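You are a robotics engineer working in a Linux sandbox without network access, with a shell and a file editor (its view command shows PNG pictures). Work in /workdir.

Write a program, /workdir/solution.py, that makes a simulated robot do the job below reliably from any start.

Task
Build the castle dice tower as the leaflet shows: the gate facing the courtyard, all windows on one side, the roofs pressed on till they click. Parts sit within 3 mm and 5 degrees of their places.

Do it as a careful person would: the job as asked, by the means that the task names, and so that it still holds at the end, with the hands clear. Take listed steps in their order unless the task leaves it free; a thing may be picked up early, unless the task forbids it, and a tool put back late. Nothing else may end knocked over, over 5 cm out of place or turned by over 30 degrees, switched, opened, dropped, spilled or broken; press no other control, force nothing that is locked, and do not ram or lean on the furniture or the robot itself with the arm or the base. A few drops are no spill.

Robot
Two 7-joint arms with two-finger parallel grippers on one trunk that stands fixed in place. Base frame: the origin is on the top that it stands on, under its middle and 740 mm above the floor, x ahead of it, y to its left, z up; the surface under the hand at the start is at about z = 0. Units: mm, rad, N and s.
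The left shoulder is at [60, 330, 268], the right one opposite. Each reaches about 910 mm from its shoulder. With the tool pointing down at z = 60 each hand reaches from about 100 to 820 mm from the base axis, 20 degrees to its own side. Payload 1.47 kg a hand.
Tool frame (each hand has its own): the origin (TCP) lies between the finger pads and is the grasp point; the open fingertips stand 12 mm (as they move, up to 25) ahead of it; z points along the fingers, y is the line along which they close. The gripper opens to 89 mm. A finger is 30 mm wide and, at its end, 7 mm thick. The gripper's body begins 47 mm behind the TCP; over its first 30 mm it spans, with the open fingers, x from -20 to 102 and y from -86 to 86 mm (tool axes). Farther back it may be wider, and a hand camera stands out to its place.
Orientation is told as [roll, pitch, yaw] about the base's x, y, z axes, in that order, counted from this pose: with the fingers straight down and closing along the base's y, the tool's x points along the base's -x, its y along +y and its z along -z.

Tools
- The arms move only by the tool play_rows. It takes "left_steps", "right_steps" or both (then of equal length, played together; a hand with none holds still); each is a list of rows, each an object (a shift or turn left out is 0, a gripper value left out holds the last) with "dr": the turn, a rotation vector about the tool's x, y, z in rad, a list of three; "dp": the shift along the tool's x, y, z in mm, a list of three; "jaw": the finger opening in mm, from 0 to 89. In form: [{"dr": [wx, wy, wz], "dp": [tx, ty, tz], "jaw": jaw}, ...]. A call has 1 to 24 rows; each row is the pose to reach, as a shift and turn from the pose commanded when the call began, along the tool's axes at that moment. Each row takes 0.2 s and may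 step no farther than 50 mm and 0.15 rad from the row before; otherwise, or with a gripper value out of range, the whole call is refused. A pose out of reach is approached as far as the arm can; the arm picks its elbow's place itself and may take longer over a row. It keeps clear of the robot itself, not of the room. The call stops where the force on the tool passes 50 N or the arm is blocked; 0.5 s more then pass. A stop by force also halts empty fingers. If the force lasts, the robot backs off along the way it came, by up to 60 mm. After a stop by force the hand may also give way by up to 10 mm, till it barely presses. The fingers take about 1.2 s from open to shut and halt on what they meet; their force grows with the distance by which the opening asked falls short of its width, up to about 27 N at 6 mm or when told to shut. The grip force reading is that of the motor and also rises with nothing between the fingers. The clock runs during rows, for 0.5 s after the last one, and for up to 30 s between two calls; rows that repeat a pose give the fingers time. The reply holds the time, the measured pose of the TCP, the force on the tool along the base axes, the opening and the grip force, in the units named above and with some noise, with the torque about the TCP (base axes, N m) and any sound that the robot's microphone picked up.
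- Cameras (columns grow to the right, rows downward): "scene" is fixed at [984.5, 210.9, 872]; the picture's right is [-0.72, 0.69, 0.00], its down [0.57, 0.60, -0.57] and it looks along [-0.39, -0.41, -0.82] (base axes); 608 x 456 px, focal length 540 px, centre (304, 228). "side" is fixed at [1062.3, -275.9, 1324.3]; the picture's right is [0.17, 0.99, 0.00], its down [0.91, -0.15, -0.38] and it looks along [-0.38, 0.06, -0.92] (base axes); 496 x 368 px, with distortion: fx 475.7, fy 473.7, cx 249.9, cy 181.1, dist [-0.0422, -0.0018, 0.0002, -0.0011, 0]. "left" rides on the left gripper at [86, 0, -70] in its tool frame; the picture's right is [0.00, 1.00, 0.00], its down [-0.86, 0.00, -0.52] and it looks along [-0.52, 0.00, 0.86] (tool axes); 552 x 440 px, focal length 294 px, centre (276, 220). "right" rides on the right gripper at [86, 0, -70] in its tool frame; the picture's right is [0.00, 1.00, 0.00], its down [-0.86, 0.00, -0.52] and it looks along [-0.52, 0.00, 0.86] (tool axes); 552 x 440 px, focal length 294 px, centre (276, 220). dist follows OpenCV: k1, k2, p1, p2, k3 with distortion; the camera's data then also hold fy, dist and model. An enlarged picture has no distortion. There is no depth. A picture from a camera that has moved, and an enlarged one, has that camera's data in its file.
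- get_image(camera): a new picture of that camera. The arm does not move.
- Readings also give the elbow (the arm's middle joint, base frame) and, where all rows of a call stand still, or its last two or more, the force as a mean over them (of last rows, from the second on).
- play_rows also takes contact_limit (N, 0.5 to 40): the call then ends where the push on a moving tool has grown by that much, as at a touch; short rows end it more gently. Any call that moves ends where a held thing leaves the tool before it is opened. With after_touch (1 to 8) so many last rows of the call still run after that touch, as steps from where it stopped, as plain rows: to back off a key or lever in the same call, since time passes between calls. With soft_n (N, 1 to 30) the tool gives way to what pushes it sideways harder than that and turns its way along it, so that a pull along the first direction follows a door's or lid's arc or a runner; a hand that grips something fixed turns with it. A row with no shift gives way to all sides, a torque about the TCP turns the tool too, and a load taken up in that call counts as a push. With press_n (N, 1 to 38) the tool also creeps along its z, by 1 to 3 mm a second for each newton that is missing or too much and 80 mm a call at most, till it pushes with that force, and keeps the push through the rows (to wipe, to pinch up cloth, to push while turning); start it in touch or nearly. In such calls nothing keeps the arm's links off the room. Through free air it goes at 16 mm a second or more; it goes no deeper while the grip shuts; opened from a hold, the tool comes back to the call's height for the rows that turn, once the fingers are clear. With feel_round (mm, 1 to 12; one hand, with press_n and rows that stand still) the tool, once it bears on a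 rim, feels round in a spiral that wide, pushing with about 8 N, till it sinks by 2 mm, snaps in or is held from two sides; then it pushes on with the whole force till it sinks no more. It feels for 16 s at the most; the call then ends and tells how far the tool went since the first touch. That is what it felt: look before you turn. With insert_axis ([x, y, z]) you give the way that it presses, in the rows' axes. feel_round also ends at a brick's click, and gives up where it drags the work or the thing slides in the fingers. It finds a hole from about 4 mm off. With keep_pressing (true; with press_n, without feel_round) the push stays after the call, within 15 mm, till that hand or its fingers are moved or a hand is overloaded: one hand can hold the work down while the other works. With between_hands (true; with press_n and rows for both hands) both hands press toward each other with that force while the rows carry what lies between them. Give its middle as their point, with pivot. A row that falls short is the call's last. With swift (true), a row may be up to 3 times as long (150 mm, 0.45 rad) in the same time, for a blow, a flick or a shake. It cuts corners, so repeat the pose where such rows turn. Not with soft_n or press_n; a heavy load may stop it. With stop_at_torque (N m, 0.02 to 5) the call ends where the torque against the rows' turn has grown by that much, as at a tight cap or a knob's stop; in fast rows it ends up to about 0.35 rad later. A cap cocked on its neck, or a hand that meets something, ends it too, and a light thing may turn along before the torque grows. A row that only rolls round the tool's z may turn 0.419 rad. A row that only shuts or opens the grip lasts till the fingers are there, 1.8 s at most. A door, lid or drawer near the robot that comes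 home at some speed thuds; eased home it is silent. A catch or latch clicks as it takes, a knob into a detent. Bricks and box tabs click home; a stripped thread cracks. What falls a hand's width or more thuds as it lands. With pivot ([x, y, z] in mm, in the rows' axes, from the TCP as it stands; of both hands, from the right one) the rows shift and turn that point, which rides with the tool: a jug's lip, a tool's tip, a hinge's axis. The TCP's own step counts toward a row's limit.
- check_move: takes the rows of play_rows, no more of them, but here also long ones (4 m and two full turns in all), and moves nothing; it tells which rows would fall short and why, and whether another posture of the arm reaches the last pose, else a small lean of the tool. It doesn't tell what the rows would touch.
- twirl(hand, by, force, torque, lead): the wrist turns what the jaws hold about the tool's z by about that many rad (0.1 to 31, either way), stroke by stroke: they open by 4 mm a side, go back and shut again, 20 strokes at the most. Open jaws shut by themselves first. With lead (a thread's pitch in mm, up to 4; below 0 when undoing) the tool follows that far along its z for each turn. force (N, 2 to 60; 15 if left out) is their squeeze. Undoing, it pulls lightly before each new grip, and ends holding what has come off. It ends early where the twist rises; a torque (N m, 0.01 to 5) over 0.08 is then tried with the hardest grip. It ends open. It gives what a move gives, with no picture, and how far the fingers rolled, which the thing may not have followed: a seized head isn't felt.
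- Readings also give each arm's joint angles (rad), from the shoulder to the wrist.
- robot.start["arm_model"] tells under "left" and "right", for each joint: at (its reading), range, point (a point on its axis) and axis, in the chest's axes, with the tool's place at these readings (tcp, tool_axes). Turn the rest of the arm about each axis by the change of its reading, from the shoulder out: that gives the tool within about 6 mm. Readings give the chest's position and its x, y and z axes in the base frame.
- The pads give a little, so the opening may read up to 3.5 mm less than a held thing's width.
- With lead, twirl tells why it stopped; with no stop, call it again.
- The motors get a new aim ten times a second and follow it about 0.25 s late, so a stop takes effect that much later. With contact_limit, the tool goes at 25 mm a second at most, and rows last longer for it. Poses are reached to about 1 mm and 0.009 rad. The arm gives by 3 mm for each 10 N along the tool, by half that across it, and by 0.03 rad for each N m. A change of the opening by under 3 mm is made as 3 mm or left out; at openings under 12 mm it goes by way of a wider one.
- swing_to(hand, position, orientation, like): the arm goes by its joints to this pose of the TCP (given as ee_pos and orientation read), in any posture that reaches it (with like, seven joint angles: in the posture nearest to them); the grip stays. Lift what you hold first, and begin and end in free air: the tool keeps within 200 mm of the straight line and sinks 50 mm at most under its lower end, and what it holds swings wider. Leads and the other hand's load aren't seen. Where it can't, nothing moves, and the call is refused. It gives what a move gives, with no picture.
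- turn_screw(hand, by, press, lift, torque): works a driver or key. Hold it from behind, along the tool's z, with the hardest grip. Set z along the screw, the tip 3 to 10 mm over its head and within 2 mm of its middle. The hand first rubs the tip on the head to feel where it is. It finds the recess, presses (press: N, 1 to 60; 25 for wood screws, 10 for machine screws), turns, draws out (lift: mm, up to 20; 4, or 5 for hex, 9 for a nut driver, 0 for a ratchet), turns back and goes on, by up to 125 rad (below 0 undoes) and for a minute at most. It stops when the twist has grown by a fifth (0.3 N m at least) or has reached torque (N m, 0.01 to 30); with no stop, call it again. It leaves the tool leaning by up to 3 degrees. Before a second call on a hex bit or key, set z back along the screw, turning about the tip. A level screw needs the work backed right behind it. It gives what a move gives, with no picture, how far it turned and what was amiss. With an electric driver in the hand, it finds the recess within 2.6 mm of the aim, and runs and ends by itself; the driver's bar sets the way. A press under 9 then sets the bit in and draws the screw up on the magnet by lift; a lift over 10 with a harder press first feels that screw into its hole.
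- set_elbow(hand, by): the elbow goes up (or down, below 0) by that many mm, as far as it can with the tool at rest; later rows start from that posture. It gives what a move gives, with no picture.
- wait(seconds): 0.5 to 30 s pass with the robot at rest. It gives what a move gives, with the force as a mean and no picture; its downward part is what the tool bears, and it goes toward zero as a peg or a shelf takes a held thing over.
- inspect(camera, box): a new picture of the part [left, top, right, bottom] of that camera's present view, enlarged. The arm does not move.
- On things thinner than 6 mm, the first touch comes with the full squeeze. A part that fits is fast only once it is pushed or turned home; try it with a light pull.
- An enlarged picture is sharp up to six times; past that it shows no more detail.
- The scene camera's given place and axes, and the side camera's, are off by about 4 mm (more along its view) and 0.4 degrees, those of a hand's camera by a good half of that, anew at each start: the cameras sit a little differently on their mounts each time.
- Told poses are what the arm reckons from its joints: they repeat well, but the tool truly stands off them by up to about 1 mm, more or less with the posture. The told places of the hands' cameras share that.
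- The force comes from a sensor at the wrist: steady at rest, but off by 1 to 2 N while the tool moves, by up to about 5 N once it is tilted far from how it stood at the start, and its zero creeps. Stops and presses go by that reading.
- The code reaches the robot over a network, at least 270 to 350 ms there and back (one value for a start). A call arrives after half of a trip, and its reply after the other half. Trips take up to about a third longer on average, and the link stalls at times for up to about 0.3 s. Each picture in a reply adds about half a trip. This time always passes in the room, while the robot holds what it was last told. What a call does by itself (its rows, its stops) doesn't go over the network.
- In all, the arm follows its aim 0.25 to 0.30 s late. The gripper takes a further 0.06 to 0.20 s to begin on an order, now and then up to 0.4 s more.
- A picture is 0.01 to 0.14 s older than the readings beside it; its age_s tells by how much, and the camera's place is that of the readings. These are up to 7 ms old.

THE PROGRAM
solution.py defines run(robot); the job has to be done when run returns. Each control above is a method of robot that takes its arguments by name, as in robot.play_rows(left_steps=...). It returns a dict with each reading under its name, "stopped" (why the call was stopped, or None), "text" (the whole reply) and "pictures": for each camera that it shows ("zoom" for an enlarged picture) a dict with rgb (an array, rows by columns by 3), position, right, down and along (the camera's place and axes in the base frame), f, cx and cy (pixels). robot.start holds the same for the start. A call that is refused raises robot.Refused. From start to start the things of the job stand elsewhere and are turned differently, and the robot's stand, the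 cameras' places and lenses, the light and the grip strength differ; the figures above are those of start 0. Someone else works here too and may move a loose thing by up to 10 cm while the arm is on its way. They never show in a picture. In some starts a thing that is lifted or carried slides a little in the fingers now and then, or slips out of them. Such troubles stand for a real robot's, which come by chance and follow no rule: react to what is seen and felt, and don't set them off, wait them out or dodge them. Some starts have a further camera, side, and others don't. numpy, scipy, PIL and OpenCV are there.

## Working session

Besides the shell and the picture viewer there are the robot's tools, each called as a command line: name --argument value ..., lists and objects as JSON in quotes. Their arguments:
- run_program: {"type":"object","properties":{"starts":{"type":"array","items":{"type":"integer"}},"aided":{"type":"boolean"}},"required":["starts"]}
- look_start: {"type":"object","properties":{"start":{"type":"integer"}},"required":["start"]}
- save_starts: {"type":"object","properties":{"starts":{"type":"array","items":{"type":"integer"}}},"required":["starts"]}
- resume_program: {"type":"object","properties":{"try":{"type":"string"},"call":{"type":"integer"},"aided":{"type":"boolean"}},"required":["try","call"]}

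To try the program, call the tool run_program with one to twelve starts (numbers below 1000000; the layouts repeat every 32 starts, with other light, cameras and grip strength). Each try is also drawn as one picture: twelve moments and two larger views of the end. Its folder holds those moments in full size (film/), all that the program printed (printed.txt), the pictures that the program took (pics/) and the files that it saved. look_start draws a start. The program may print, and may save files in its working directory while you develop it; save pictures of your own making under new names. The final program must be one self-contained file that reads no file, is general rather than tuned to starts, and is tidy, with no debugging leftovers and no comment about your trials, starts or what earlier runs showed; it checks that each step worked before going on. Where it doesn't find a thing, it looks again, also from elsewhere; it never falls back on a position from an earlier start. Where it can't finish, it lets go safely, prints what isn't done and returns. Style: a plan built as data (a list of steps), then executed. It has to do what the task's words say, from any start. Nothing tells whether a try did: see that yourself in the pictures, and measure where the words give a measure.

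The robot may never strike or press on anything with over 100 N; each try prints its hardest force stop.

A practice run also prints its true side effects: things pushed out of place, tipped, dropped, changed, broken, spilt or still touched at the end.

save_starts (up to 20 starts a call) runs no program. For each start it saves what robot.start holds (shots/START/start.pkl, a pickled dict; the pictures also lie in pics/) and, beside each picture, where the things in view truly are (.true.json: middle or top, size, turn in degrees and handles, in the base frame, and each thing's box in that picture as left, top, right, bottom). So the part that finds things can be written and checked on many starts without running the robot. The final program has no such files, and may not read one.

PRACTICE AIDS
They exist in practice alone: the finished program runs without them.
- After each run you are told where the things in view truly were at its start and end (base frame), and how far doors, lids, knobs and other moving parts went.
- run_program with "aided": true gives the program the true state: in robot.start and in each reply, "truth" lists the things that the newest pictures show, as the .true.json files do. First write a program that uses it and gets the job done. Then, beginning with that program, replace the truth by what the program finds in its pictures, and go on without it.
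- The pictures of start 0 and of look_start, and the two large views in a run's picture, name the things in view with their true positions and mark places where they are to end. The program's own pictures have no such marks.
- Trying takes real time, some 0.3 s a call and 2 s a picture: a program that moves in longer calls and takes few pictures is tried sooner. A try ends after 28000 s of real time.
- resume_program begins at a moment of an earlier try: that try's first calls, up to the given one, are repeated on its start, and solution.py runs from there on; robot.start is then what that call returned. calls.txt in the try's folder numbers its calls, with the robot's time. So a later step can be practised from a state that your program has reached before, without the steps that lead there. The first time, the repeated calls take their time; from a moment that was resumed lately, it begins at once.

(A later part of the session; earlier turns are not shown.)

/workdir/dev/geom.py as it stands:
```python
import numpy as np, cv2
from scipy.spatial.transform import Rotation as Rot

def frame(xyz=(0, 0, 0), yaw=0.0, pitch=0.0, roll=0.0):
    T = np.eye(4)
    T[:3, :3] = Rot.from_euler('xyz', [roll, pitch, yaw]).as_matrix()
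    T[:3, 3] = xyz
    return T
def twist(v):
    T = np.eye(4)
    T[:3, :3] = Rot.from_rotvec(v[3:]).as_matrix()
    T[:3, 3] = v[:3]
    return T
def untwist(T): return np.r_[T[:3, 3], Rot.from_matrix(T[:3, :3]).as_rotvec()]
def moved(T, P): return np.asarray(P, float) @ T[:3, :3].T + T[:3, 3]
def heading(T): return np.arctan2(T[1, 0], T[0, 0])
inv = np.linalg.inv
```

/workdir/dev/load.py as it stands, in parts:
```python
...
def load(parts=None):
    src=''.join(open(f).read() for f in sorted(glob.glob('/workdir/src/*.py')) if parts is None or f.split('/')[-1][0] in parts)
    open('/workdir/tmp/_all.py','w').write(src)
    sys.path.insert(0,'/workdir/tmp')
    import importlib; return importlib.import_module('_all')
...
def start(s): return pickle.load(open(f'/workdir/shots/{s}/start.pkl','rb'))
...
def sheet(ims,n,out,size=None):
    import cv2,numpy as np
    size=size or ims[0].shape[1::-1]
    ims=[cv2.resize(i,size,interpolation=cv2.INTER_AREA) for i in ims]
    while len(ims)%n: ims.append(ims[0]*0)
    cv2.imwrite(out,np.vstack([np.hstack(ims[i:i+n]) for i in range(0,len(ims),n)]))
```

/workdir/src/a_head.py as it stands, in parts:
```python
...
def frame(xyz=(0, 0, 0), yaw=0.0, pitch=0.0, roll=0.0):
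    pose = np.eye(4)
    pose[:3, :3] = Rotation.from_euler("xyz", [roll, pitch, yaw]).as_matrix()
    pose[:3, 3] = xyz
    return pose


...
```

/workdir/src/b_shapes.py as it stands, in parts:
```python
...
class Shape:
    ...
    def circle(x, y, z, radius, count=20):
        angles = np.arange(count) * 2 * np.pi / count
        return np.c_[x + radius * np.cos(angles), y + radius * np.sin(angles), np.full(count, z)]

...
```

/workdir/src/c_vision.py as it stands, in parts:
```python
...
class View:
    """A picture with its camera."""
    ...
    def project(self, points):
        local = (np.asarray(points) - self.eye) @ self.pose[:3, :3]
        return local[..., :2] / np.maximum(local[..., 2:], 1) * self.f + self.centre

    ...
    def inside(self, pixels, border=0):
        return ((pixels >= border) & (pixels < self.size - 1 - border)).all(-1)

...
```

View /workdir/tmp/m0.png

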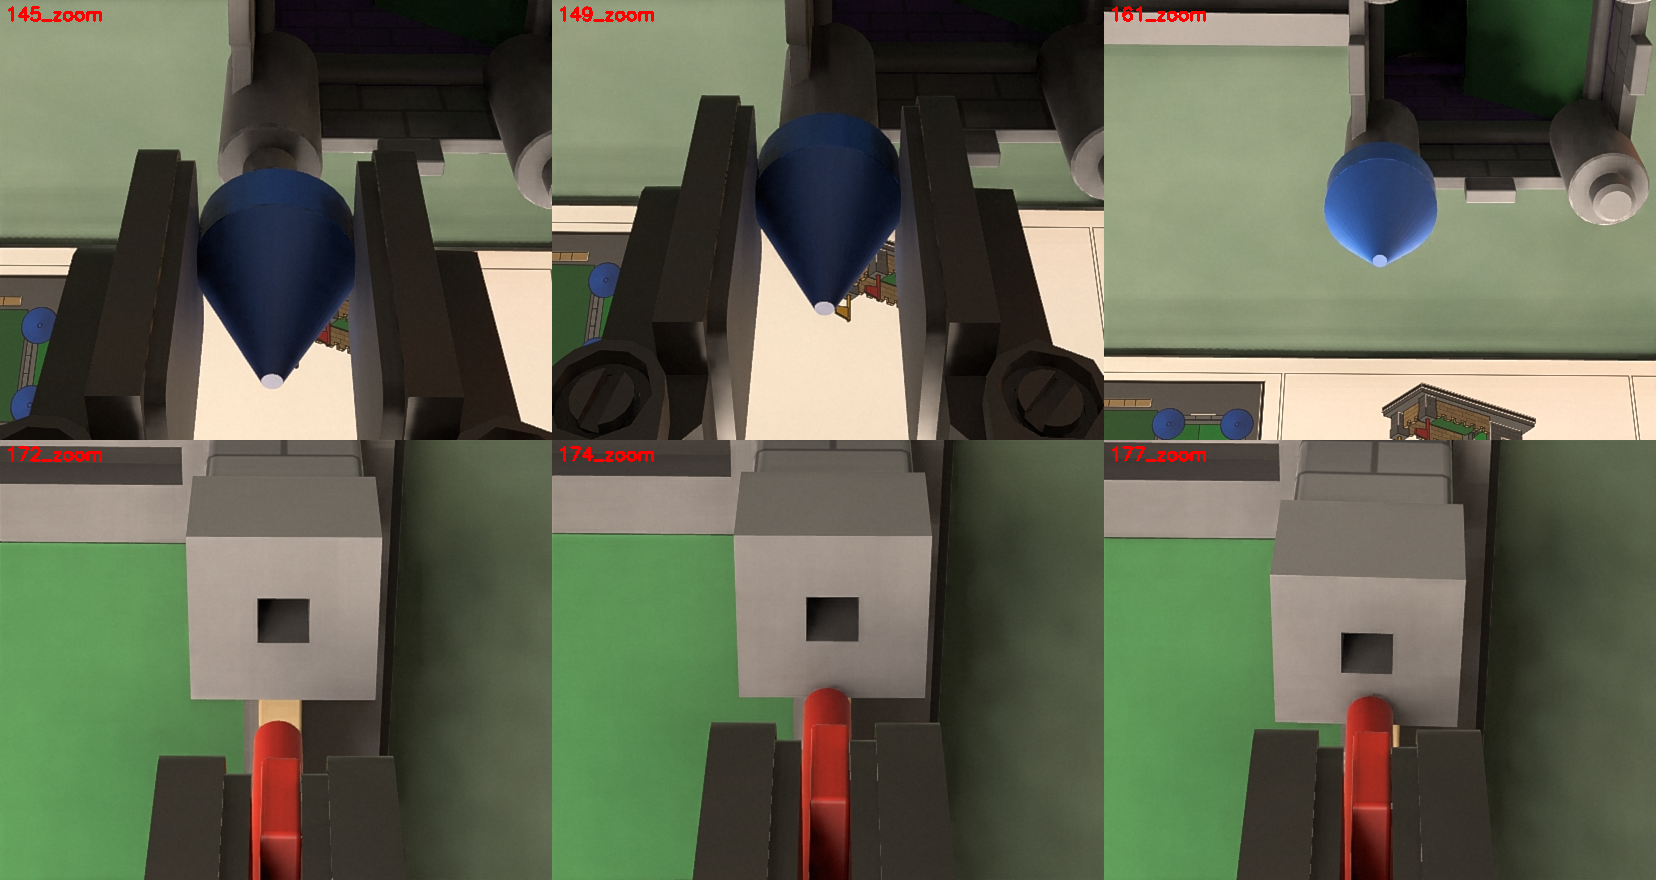

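```bash
cd /workdir; cat > tmp/c2.py <<'E'
import sys; sys.path.insert(0,'dev')
from load import *
import numpy as np, cv2
M=load('abc')
ims=[]
for s in range(32):
    st=start(s)
    for h in('left','right'):
        tool=M.frame(st[h+'_ee_pos'],*st[h+'_orientation'][::-1])@M.DOWN
        v=M.View(st['pictures'][h]); m=np.linalg.inv(tool)@v.told
        if s<10: print(s,h,m[:3,3].round(1),m[:3,2].round(4),m[:3,0].round(4),v.f,v.centre,v.size,st[h+'_opening'],st['chest position'], list(st['pictures']))
    ims.append(st['pictures']['right']['rgb'][...,::-1])
im=start(3)['pictures']['right']['rgb'][...,::-1]
cv2.imwrite('tmp/a.png',cv2.resize((255*(im/255.)**.6).astype('u1'),None,fx=2.5,fy=2.5,interpolation=cv2.INTER_CUBIC))
sheet([start(s)['pictures']['scene']['rgb'][...,::-1] for s in range(32)],6,'tmp/b.png',(330,248))
E
python3 tmp/c2.py
```

```text
0 left [ 86.4  -0.5 -70. ] [-0.5181 -0.0016  0.8553] [-0.0016  1.      0.001 ] 294.1 [275.5 219.5] [552 440] 88.9 [0.0, 0.1, 268.1] ['scene', 'right', 'left', 'side']
0 right [ 85.1  -0.4 -70.7] [-5.169e-01 -7.000e-04  8.560e-01] [3.e-04 1.e+00 1.e-03] 294.1 [275.5 219.5] [552 440] 88.9 [0.0, 0.1, 268.1] ['scene', 'right', 'left', 'side']
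1 left [ 86.3   0.8 -70.3] [-5.176e-01 -6.000e-04  8.556e-01] [1.e-04 1.e+00 7.e-04] 294.1 [275.5 219.5] [552 440] 88.7 [-0.0, 0.0, 268.0] ['scene', 'right', 'left', 'side']
1 right [ 86.2  -0.2 -70.9] [-0.5184  0.0012  0.8552] [ 1.3e-03  1.0e+00 -6.0e-04] 294.1 [275.5 219.5] [552 440] 88.7 [-0.0, 0.0, 268.0] ['scene', 'right', 'left', 'side']
2 left [ 86.6  -0.4 -70.4] [-5.160e-01 -5.000e-04  8.566e-01] [0.0023 1.     0.0019] 294.1 [275.5 219.5] [552 440] 88.8 [-0.1, -0.1, 268.0] ['scene', 'right', 'left', 'side']
2 right [ 85.2  -0.6 -71. ] [-5.160e-01 -3.000e-04  8.566e-01] [0.003  1.     0.0022] 294.1 [275.5 219.5] [552 440] 88.8 [-0.1, -0.1, 268.0] ['scene', 'right', 'left', 'side']
3 left [ 86.9   0.1 -70.2] [-0.5176 -0.0018  0.8556] [-0.001   1.      0.0016] 294.1 [275.5 219.5] [552 440] 88.8 [-0.1, 0.1, 267.9] ['scene', 'right', 'left', 'side']
3 right [ 86.1  -0.5 -71. ] [-0.5171 -0.0013  0.8559] [-9.e-04  1.e+00  1.e-03] 294.1 [275.5 219.5] [552 440] 88.8 [-0.1, 0.1, 267.9] ['scene', 'right', 'left', 'side']
4 left [ 86.5   0.3 -70.5] [-0.5165  0.0016  0.8563] [-4.0e-04  1.0e+00 -2.1e-03] 294.1 [275.5 219.5] [552 440] 88.8 [0.1, -0.0, 268.0] ['scene', 'right', 'left', 'side']
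4 right [ 86.1  -0.8 -70.6] [-0.5175  0.0011  0.8557] [-1.0e-04  1.0e+00 -1.3e-03] 294.1 [275.5 219.5] [552 440] 88.8 [0.1, -0.0, 268.0] ['scene', 'right', 'left', 'side']
5 left [ 86.1  -0.7 -70.2] [-5.179e-01 -7.000e-04  8.555e-01] [9.0e-04 1.0e+00 1.3e-03] 294.1 [275.5 219.5] [552 440] 88.8 [0.1, -0.0, 267.8] ['scene', 'right', 'left', 'side']
5 right [ 85.2  -0.2 -71. ] [-5.172e-01 -5.000e-04  8.559e-01] [0.001  1.     0.0012] 294.1 [275.5 219.5] [552 440] 88.8 [0.1, -0.0, 267.8] ['scene', 'right', 'left', 'side']
6 left [ 84.9   0.1 -70.2] [-5.180e-01  4.000e-04  8.554e-01] [-2.e-04  1.e+00 -5.e-04] 294.1 [275.5 219.5] [552 440] 88.8 [0.2, -0.1, 267.9] ['scene', 'right', 'left', 'side']
6 right [ 85.5   0.4 -71. ] [-5.176e-01  5.000e-04  8.556e-01] [ 4.e-04  1.e+00 -4.e-04] 294.1 [275.5 219.5] [552 440] 88.8 [0.2, -0.1, 267.9] ['scene', 'right', 'left', 'side']
7 left [ 85.5   0.8 -70.2] [-5.169e-01  1.000e-04  8.560e-01] [-1.e-04  1.e+00 -1.e-04] 294.1 [275.5 219.5] [552 440] 88.9 [-0.0, 0.0, 267.8] ['scene', 'right', 'left', 'side']
7 right [ 87.1   0.2 -70.3] [-5.173e-01  7.000e-04  8.558e-01] [2.e-03 1.e+00 4.e-04] 294.1 [275.5 219.5] [552 440] 88.9 [-0.0, 0.0, 267.8] ['scene', 'right', 'left', 'side']
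8 left [ 85.6  -1.  -70.4] [-5.171e-01  2.000e-04  8.559e-01] [1.1e-03 1.0e+00 4.0e-04] 294.1 [275.5 219.5] [552 440] 88.7 [-0.0, 0.1, 267.9] ['scene', 'right', 'left', 'side']
8 right [ 85.1   0.  -70.6] [-5.17e-01 -2.00e-04  8.56e-01] [-3.e-04  1.e+00  0.e+00] 294.1 [275.5 219.5] [552 440] 88.7 [-0.0, 0.1, 267.9] ['scene', 'right', 'left', 'side']
9 left [ 85.9   0.7 -70.2] [-0.517  -0.0011  0.856 ] [3.0e-04 1.0e+00 1.4e-03] 294.1 [275.5 219.5] [552 440] 89.0 [0.1, 0.0, 268.0] ['scene', 'right', 'left', 'side']
9 right [ 86.1   0.2 -70.7] [-0.5176 -0.002   0.8556] [-3.0e-04  1.0e+00  2.2e-03] 294.1 [275.5 219.5] [552 440] 89.0 [0.1, 0.0, 268.0] ['scene', 'right', 'left', 'side']
```

View /workdir/tmp/a.png

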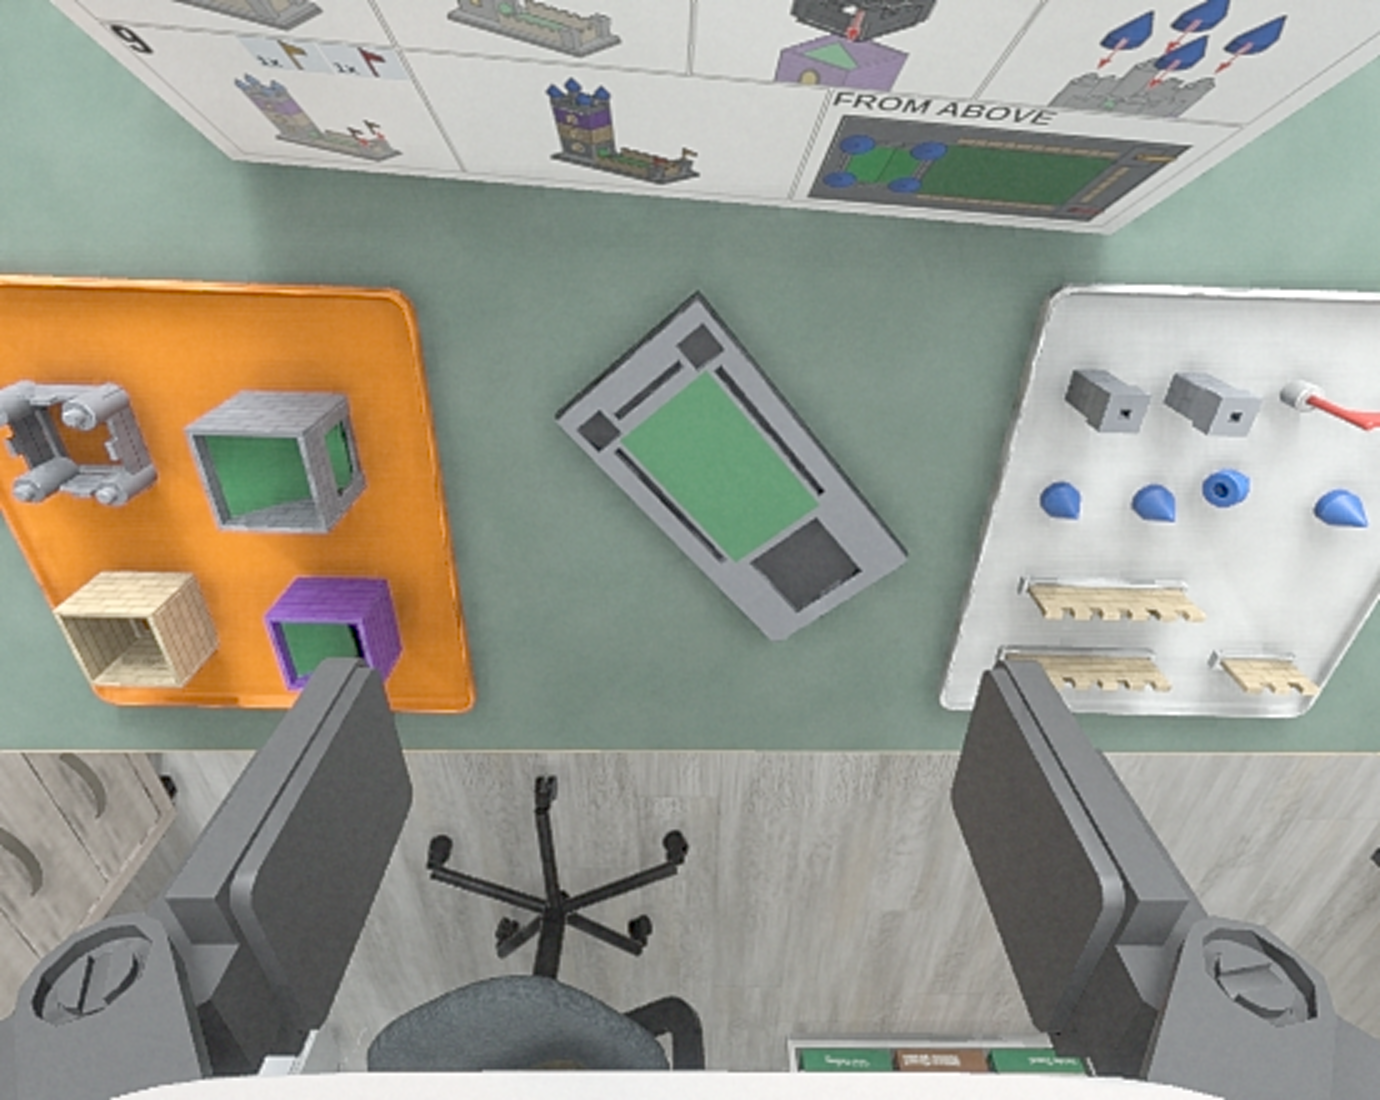

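View /workdir/tmp/b.png

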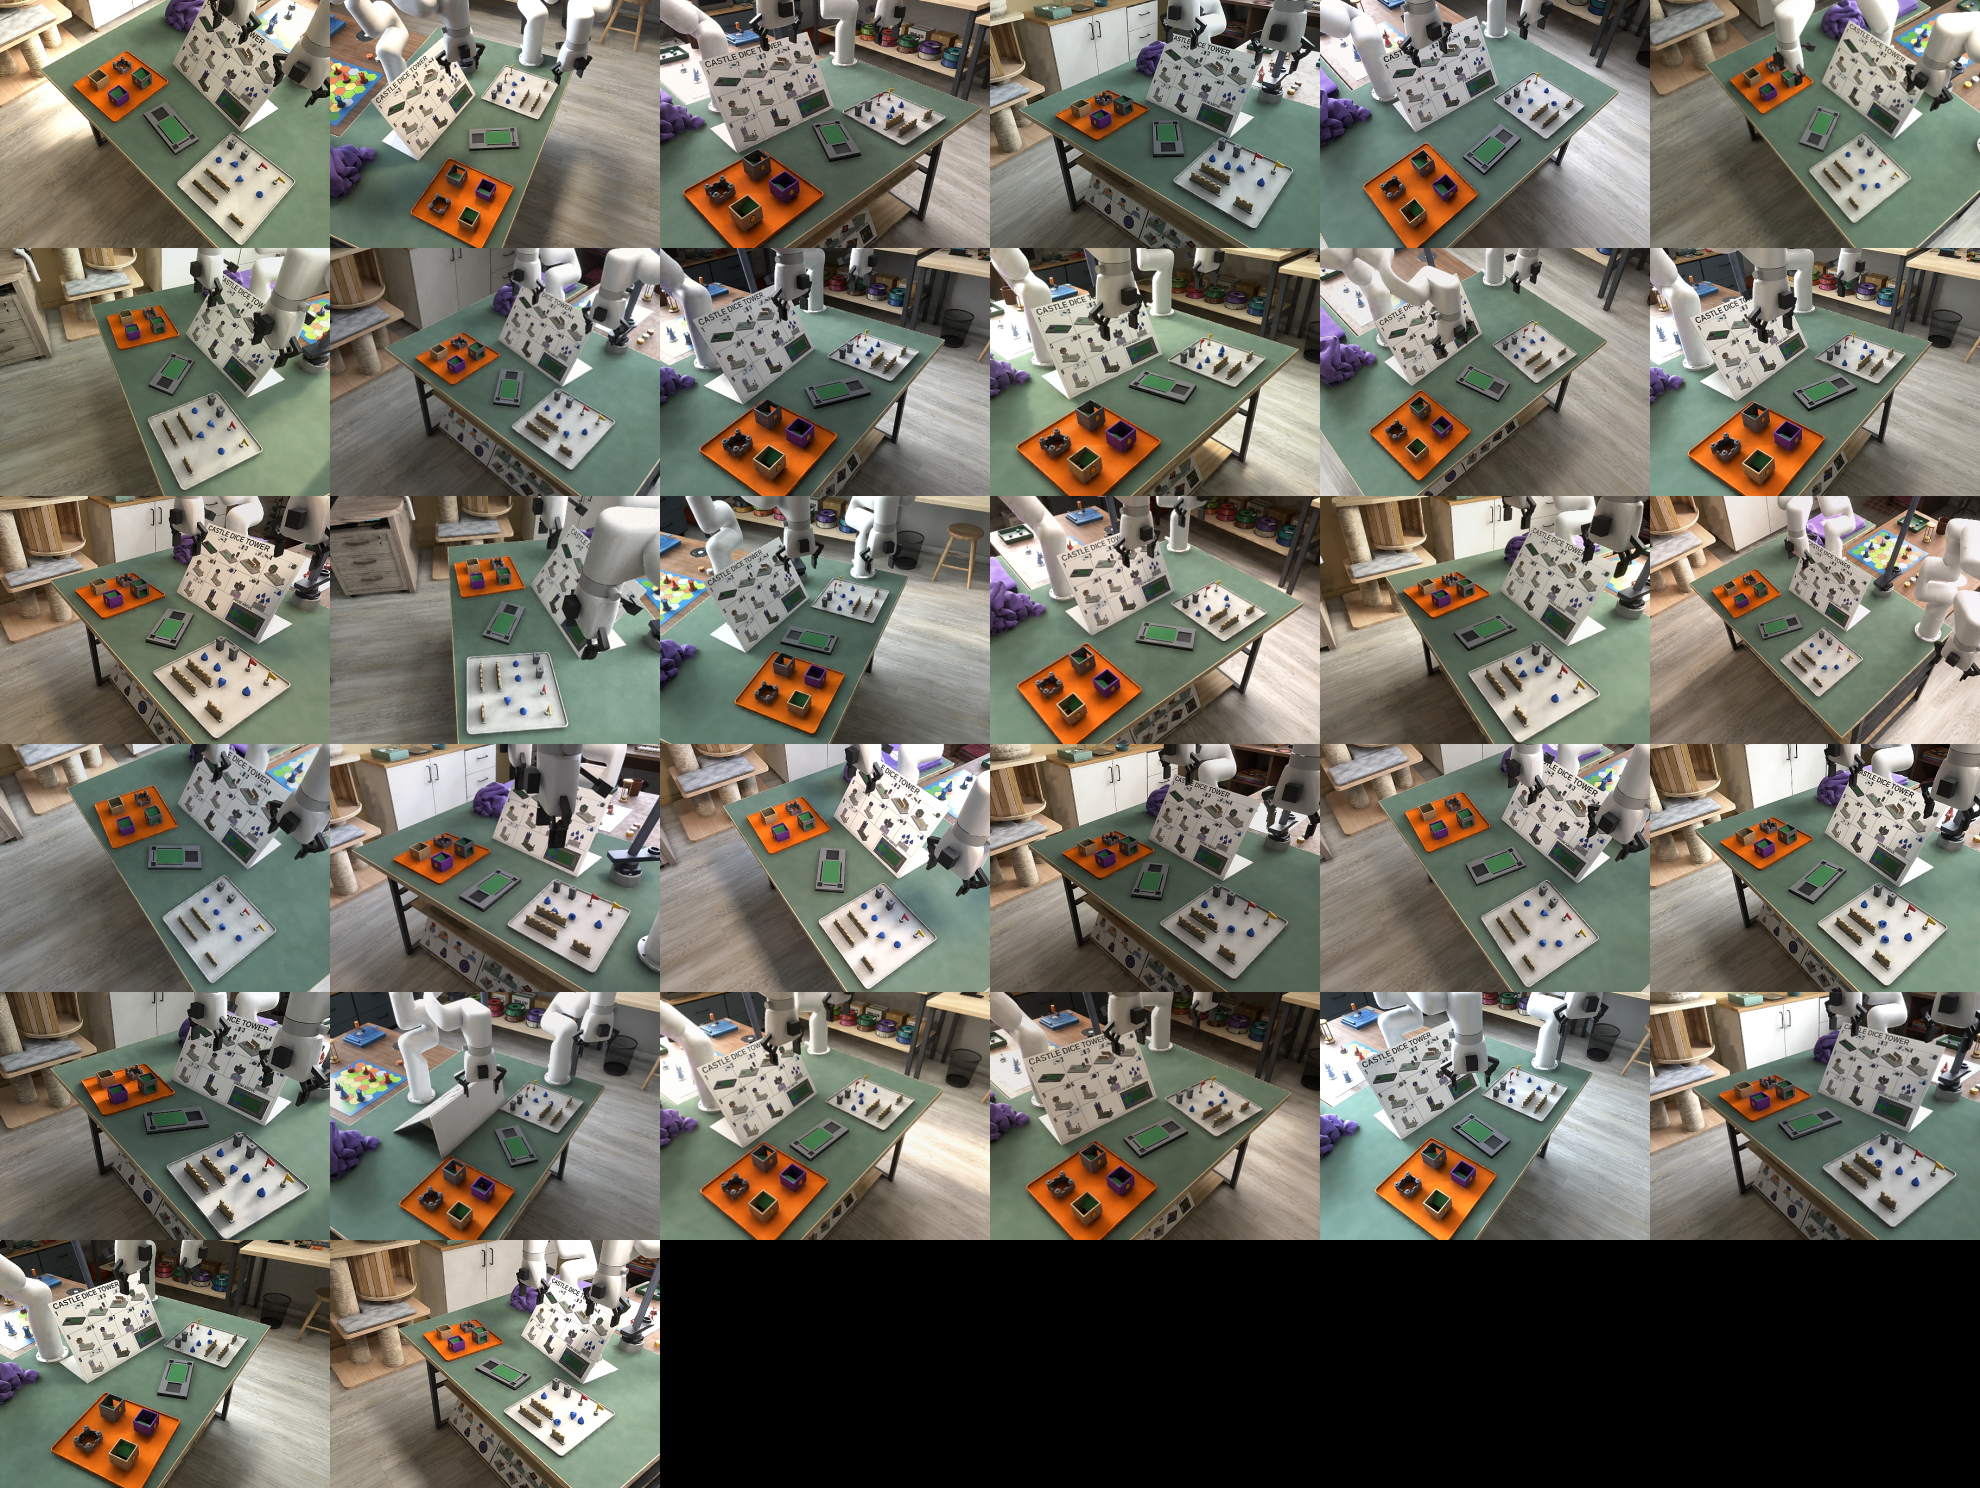

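```bash
cd /workdir; cat > tmp/c3.py <<'E'
import sys; sys.path.insert(0,'dev')
from load import *
import numpy as np, cv2
M=load('abc')
ims=[]
for s,c in((17,'scene'),(21,'scene'),(7,'scene'),(12,'scene'),(17,'side'),(21,'side'),(1,'side'),(25,'scene'),(19,'scene')):
    st=start(s)
    if c not in st['pictures']: c='scene'
    v=M.View(st['pictures'][c]); im=(255*(v.rgb[...,::-1]/255.)**.7).astype('u1').copy()
    for x in range(-200,801,100):
        for y in range(-700,701,100):
            u=v.project([x,y,0]); 
            if v.inside(u):
                cv2.circle(im,tuple(u.astype(int)),2,(0,0,255),-1)
                if x%200==0 and y%200==0: cv2.putText(im,f'{x//100},{y//100}',tuple(u.astype(int)),0,.4,(0,255,255),1)
    ims.append(im)
sheet(ims,3,'tmp/a.png',(608,456))
E
python3 tmp/c3.py; python3 - <<'E'
import pickle,numpy as np
for f in('runs/006_start0/log.pkl','runs/008_start2/log.pkl'):
    L=pickle.load(open('/workdir/'+f,'rb'))
    for i,e in enumerate(L): print(i,e['h'],None if e['pose'] is None else (e['pose'][0],e['pose'][1][:,0].round(2)),e['pic']['f'],e.get('X'))
E
```

```text
0 right (array([ 521.1, -202.9,  299.4]), array([-1.,  0.,  0.])) 294.1 None
1 right (array([ 592.7, -203.1,  100.6]), array([-0.86, -0.01,  0.51])) 294.1 None
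2 right (array([ 592.7, -203.1,  100.6]), array([-0.86, -0.01,  0.51])) 588.2 None
3 right (array([ 592.7, -203.1,  100.6]), array([-0.86, -0.01,  0.51])) 588.2 None
4 right (array([ 592.7, -203.1,  100.6]), array([-0.86, -0.01,  0.51])) 647.0 None
5 right (array([ 592.7, -203.1,  100.6]), array([-0.86, -0.01,  0.51])) 647.0 None
6 right (array([ 554.2, -202.6,   89.1]), array([-1., -0., -0.])) 294.1 None
7 right (array([ 554.2, -202.6,   89.1]), array([-1., -0., -0.])) 588.2 None
8 right (array([ 554.2, -202.6,   89.1]), array([-1., -0., -0.])) 588.2 None
9 right (array([ 554.2, -202.6,   89.1]), array([-1., -0., -0.])) 647.0 None
10 right (array([ 554.2, -202.6,   89.1]), array([-1., -0., -0.])) 647.0 None
11 right (array([ 554.6, -203.3,   93.1]), array([-0.65, -0.76, -0.  ])) 294.1 None
12 right (array([ 554.6, -203.3,   93.1]), array([-0.65, -0.76, -0.  ])) 588.2 None
13 right (array([ 554.6, -203.3,   93.1]), array([-0.65, -0.76, -0.  ])) 588.2 None
14 right (array([ 554.6, -203.3,   93.1]), array([-0.65, -0.76, -0.  ])) 647.0 None
15 right (array([ 554.6, -203.3,   93.1]), array([-0.65, -0.76, -0.  ])) 647.0 None
16 right (array([ 555.5, -203.9,   96.9]), array([-0.64, -0.77,  0.  ])) 294.1 None
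17 right (array([ 555.5, -203.9,   96.9]), array([-0.64, -0.77,  0.  ])) 588.2 None
18 right (array([ 555.5, -203.9,   96.9]), array([-0.64, -0.77,  0.  ])) 588.2 None
19 right (array([ 555.5, -203.9,   96.9]), array([-0.64, -0.77,  0.  ])) 647.0 None
20 right (array([ 555.5, -203.9,   96.9]), array([-0.64, -0.77,  0.  ])) 647.0 None
21 right (array([ 556.4, -205. ,  102.4]), array([-0.63, -0.78,  0.01])) 294.1 None
22 right (array([ 556.4, -205. ,  102.4]), array([-0.63, -0.78,  0.01])) 588.2 None
23 right (array([ 556.4, -205. ,  102.4]), array([-0.63, -0.78,  0.01])) 588.2 None
24 right (array([ 556.4, -205. ,  102.4]), array([-0.63, -0.78,  0.01])) 647.0 None
25 right (array([ 556.4, -205. ,  102.4]), array([-0.63, -0.78,  0.01])) 647.0 None
26 right (array([ 554. , -202. ,   89.5]), array([-0.91,  0.42, -0.  ])) 294.1 None
27 right (array([ 554. , -202. ,   89.5]), array([-0.91,  0.42, -0.  ])) 588.2 None
28 right (array([ 554. , -202. ,   89.5]), array([-0.91,  0.42, -0.  ])) 588.2 None
29 right (array([ 554. , -202. ,   89.5]), array([-0.91,  0.42, -0.  ])) 647.0 None
30 right (array([ 554. , -202. ,   89.5]), array([-0.91,  0.42, -0.  ])) 647.0 None
31 right (array([ 577.8, -202.7,   72.2]), array([-0.94,  0.22,  0.25])) 294.1 None
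32 right (array([ 577.8, -202.7,   72.2]), array([-0.94,  0.22,  0.25])) 588.2 None
33 right (array([ 577.8, -202.7,   72.2]), array([-0.94,  0.22,  0.25])) 588.2 None
34 right (array([ 577.8, -202.7,   72.2]), array([-0.94,  0.22,  0.25])) 647.0 None
35 right (array([ 577.8, -202.7,   72.2]), array([-0.94,  0.22,  0.25])) 647.0 None
0 right (array([ 505.7, -445.8,  164. ]), array([0.99, 0.07, 0.14])) 1011.0 [491, -446, 34]
1 right (array([ 488.7, -413. ,  160.9]), array([-0.07,  1.  ,  0.  ])) 1011.0 [491, -446, 34]
2 right (array([ 635.4, -556.2,  158.1]), array([0.99, 0.07, 0.14])) 1011.0 [620, -557, 28]
3 right (array([ 618. , -524.5,  155.1]), array([-0.07,  1.  ,  0.  ])) 1011.0 [620, -557, 28]
4 right (array([ 625.2, -435.7,  158.1]), array([0.99, 0.07, 0.14])) 1011.0 [610, -437, 28]
5 right (array([ 608.1, -404.1,  154.7]), array([-0.07,  1.  , -0.  ])) 1011.0 [610, -437, 28]
6 right (array([ 514.4, -565.1,  154.4]), array([0.99, 0.07, 0.14])) 1011.0 [500, -566, 24]
7 right (array([ 497.8, -532.4,  150.6]), array([-0.07,  1.  , -0.  ])) 1011.0 [500, -566, 24]
8 left (array([ 5.001e+02, -2.000e-01,  1.225e+02]), array([ 0.98,  0.  , -0.18])) 1454.0 [465, 0, 26]
9 left (array([464.6, -35.1, 122.8]), array([ 0.  , -0.98, -0.18])) 1470.5 [465, 0, 26]
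10 left (array([499.2, 125.1, 126.6]), array([ 0.98,  0.01, -0.17])) 1376.7 [465, 125, 30]
11 left (array([464.8,  90.4, 126.4]), array([-0.  , -0.98, -0.17])) 1376.7 [465, 125, 30]
12 left (array([567.6, 169.7, 113.6]), array([ 0.98,  0.  , -0.17])) 2193.3 [533, 170, 17]
13 left (array([592.9,  63.7, 107.9]), array([ 0.95, -0.24, -0.18])) 1990.9 [559, 73, 11]
14 left (array([550.6,  39.7, 107.8]), array([-0.24, -0.95, -0.18])) 1990.9 [559, 73, 11]
15 left (array([629.6,  50.2, 117.7]), array([ 0.98, -0.  , -0.18])) 784.3 [595, 50, 21]
16 left (array([594.5,  15.5, 118.2]), array([ 0.  , -0.98, -0.18])) 784.3 [595, 50, 21]
17 left (array([684.7, 170.2, 118.1]), array([ 0.98,  0.  , -0.18])) 1376.7 [650, 170, 21]
18 left (array([649.8, 135.7, 117.7]), array([ 0.  , -0.98, -0.18])) 1376.7 [650, 170, 21]
```

View /workdir/tmp/a.png

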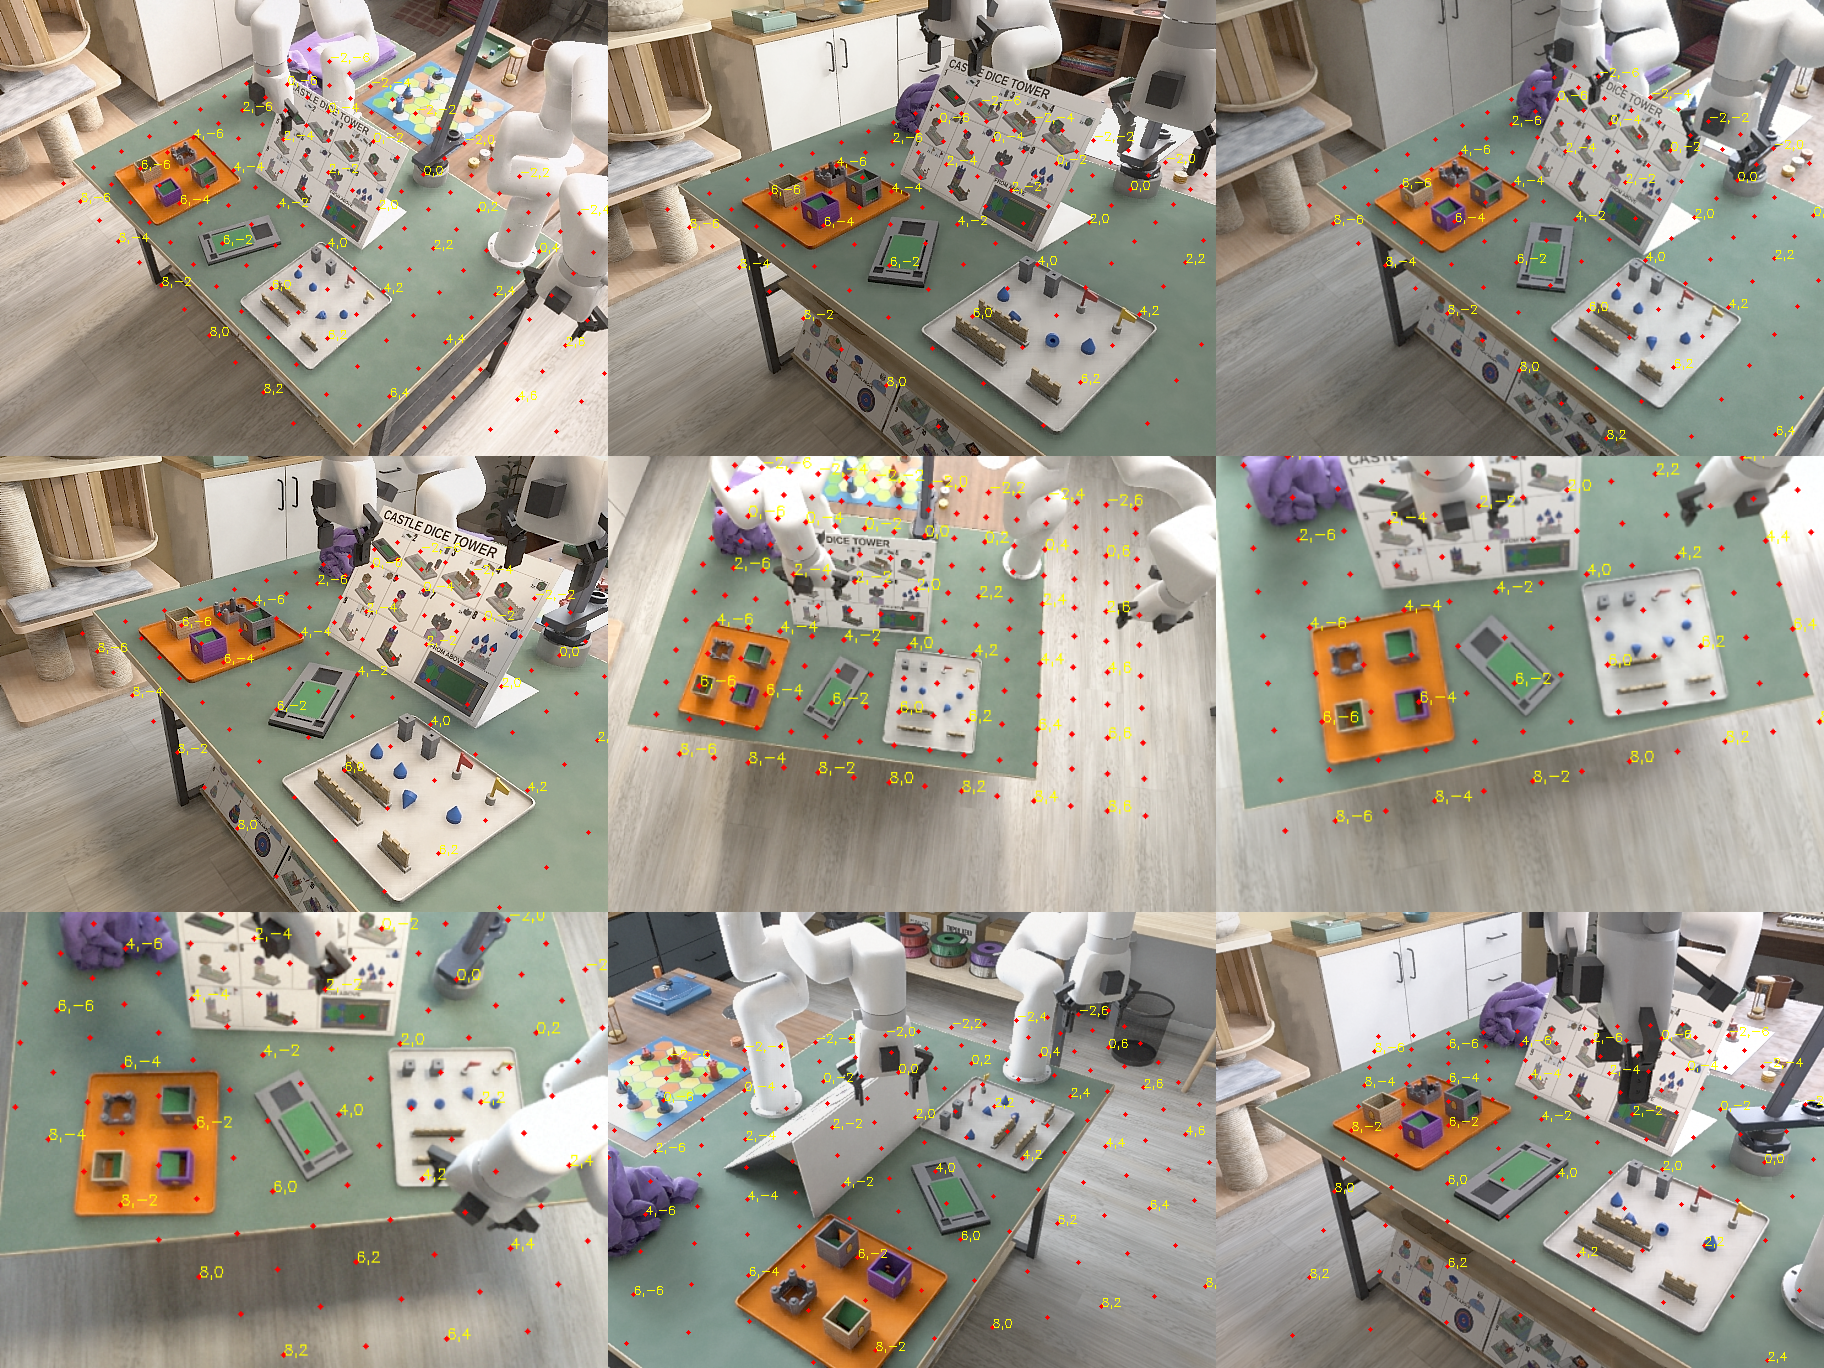

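```bash
cd /workdir; cat dev/dims.py | head -70; cat > tmp/c4.py <<'E'
import sys; sys.path.insert(0,'dev')
from load import *
import numpy as np, cv2
ims=[]
for s,h in((3,'right'),(5,'left'),(8,'right'),(12,'left'),(20,'right'),(9,'left')):
    im=start(s)['pictures'][h]['rgb'][250:440,360:552,::-1]
    ims.append(cv2.resize((255*(im/255.)**.55).astype('u1'),None,fx=3.3,fy=3.3,interpolation=cv2.INTER_CUBIC))
sheet(ims,3,'tmp/a.png')
E
python3 tmp/c4.py
```

```text
# parametric wire models, fitted to close views (development only)
import sys;sys.path.insert(0,'/workdir/dev')
from geom import *
import pickle
from scipy.optimize import least_squares
class Sh:
    def __init__(s): s.L=[];s.S=[];s.F=[]
    def line(s,a,b): s.L.append((a,b))
    def rect(s,x0,x1,y0,y1,z):
        c=[(x0,y0,z),(x1,y0,z),(x1,y1,z),(x0,y1,z)]
        for i in range(4): s.line(c[i],c[(i+1)%4])
    def solid(s,x0,x1,y0,y1,z0,z1): s.S.append((np.r_[np.eye(3),-np.eye(3)],np.array([x1,y1,z1,-x0,-y0,-z0])))
    def box(s,x0,x1,y0,y1,z0,z1,solid=True,bottom=True):
        s.rect(x0,x1,y0,y1,z1)
        if bottom: s.rect(x0,x1,y0,y1,z0)
        for x in(x0,x1):
            for y in(y0,y1): s.line((x,y,z0),(x,y,z1))
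        if solid: s.solid(x0,x1,y0,y1,z0,z1)
    def ring(s,x,y,r,z,n=24):
        a=np.arange(n+1)*2*np.pi/n;k=2/(1+np.cos(np.pi/n))
        p=np.c_[x+k*r*np.cos(a),y+k*r*np.sin(a),z+0*a]
        for i in range(n): s.line(p[i],p[i+1])
    def cone(s,x,y,z0,r0,z1,r1):
        s.F.append((x,y,z0,r0,z1,r1))
        a=np.arange(24)*2*np.pi/24;k=(r0-r1)/(z1-z0)
        n=np.c_[np.cos(a),np.sin(a),k+0*a]/np.hypot(1,k)
        d=n@[x,y,z0]+r0*.985/np.hypot(1,k)
        s.S.append((np.r_[n,[[0,0,1],[0,0,-1]]],np.r_[d,z1,-z0]))
    def lines(s,eye):
        L=list(s.L)
        for x,y,z0,r0,z1,r1 in s.F:
            e=eye-[x,y,z0];k=(r0-r1)/(z1-z0);c=(r0-k*e[2])/np.hypot(e[0],e[1])
            for sg in(1,-1):
                a=np.arctan2(e[1],e[0])+sg*np.arccos(np.clip(c,-1,1))
                L.append(((x+r0*np.cos(a),y+r0*np.sin(a),z0),(x+r1*np.cos(a),y+r1*np.sin(a),z1)))
        return np.array(L,float)
def hidden(S,P,eye):
    h=np.zeros(len(P),bool);D=eye-P
    for n,d in S:
        num=d-.05-P@n.T;den=D@n.T
        with np.errstate(all='ignore'): t=num/den
        lo=np.where(den<0,t,0).max(1);hi=np.where(den>=0,t,1).min(1)
        h|=np.maximum(lo,0)<np.minimum(hi,1)
    return h
def camT(c):
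    T=np.eye(4);T[:3,:3]=Rot.from_matrix(np.array([c['right'],c['down'],c['along']]).T).as_matrix();T[:3,3]=c['position'];return T
def pj(c,Q): return Q[:,:2]/Q[:,2:]*c['f']+[c['cx']-.5,c['cy']-.5]
def fitdims(make,par,fixed,views,out,rad=(14,10,7,5,3,3),tiltfree=False,psig=1.):
    names=[k for k in par if k not in fixed]
    x=np.r_[[par[k] for k in names],np.zeros(6*len(views))].astype(float);x0=x.copy()
    def unpack(x):
        p=dict(par);p.update(zip(names,x));return make(**p),[inv(camT(c))@T@twist(x[len(names)+6*i:][:6]) for i,(c,T) in enumerate(views)]
    for it,r in enumerate(rad):
        sh,Ms=unpack(x);cor=[]
        for (c,_),M in zip(views,Ms):
            eye=inv(M)[:3,3];L=sh.lines(eye)
            ln=np.linalg.norm(L[:,1]-L[:,0],axis=1);n=np.maximum(1,(ln/1.2).astype(int))
            idx=np.repeat(np.arange(len(L)),n);t=np.concatenate([(np.arange(k)+.5)/k for k in n])
            P=L[idx,0]+(L[idx,1]-L[idx,0])*t[:,None];v=~hidden(sh.S,P,eye)
            uv=pj(c,moved(M,P));tg=pj(c,moved(M,P+.01*(L[idx,1]-L[idx,0])))-uv;tg/=np.linalg.norm(tg,axis=1)[:,None]+1e-12;nn=tg[:,::-1]*[1,-1]
            H,W=c['rgb'].shape[:2];v&=(uv>r+3).all(1)&(uv[:,0]<W-r-3)&(uv[:,1]<H-r-3)
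            if 'mask' in c: v&=c['mask'](uv)
            idx,t,uv,tg,nn=idx[v],t[v],uv[v],tg[v],nn[v]
            im=cv2.GaussianBlur(np.sqrt(c['rgb'].astype('f4')+8),(0,0),.8)
            s=np.arange(-r-2,r+2.1,.5);pr=0
            for k in(-3,-1.5,0,1.5,3):
                m=(uv[:,None]+s[None,:,None]*nn[:,None]+k*tg[:,None]).astype('f4');pr=pr+cv2.remap(im,m[...,0],m[...,1],cv2.INTER_CUBIC)/5
            g=np.linalg.norm(pr[:,2:]-pr[:,:-2],axis=2);s=s[1:-1]
            pk=(g[:,1:-1]>=g[:,2:])&(g[:,1:-1]>g[:,:-2]);sc=pk*g[:,1:-1]**.5*np.exp(-.5*(s[1:-1]/(r*.6))**2)
            j=sc.argmax(1)+1;i=np.arange(len(j));a,b,cc=g[i,j-1],g[i,j],g[i,j+1]
```

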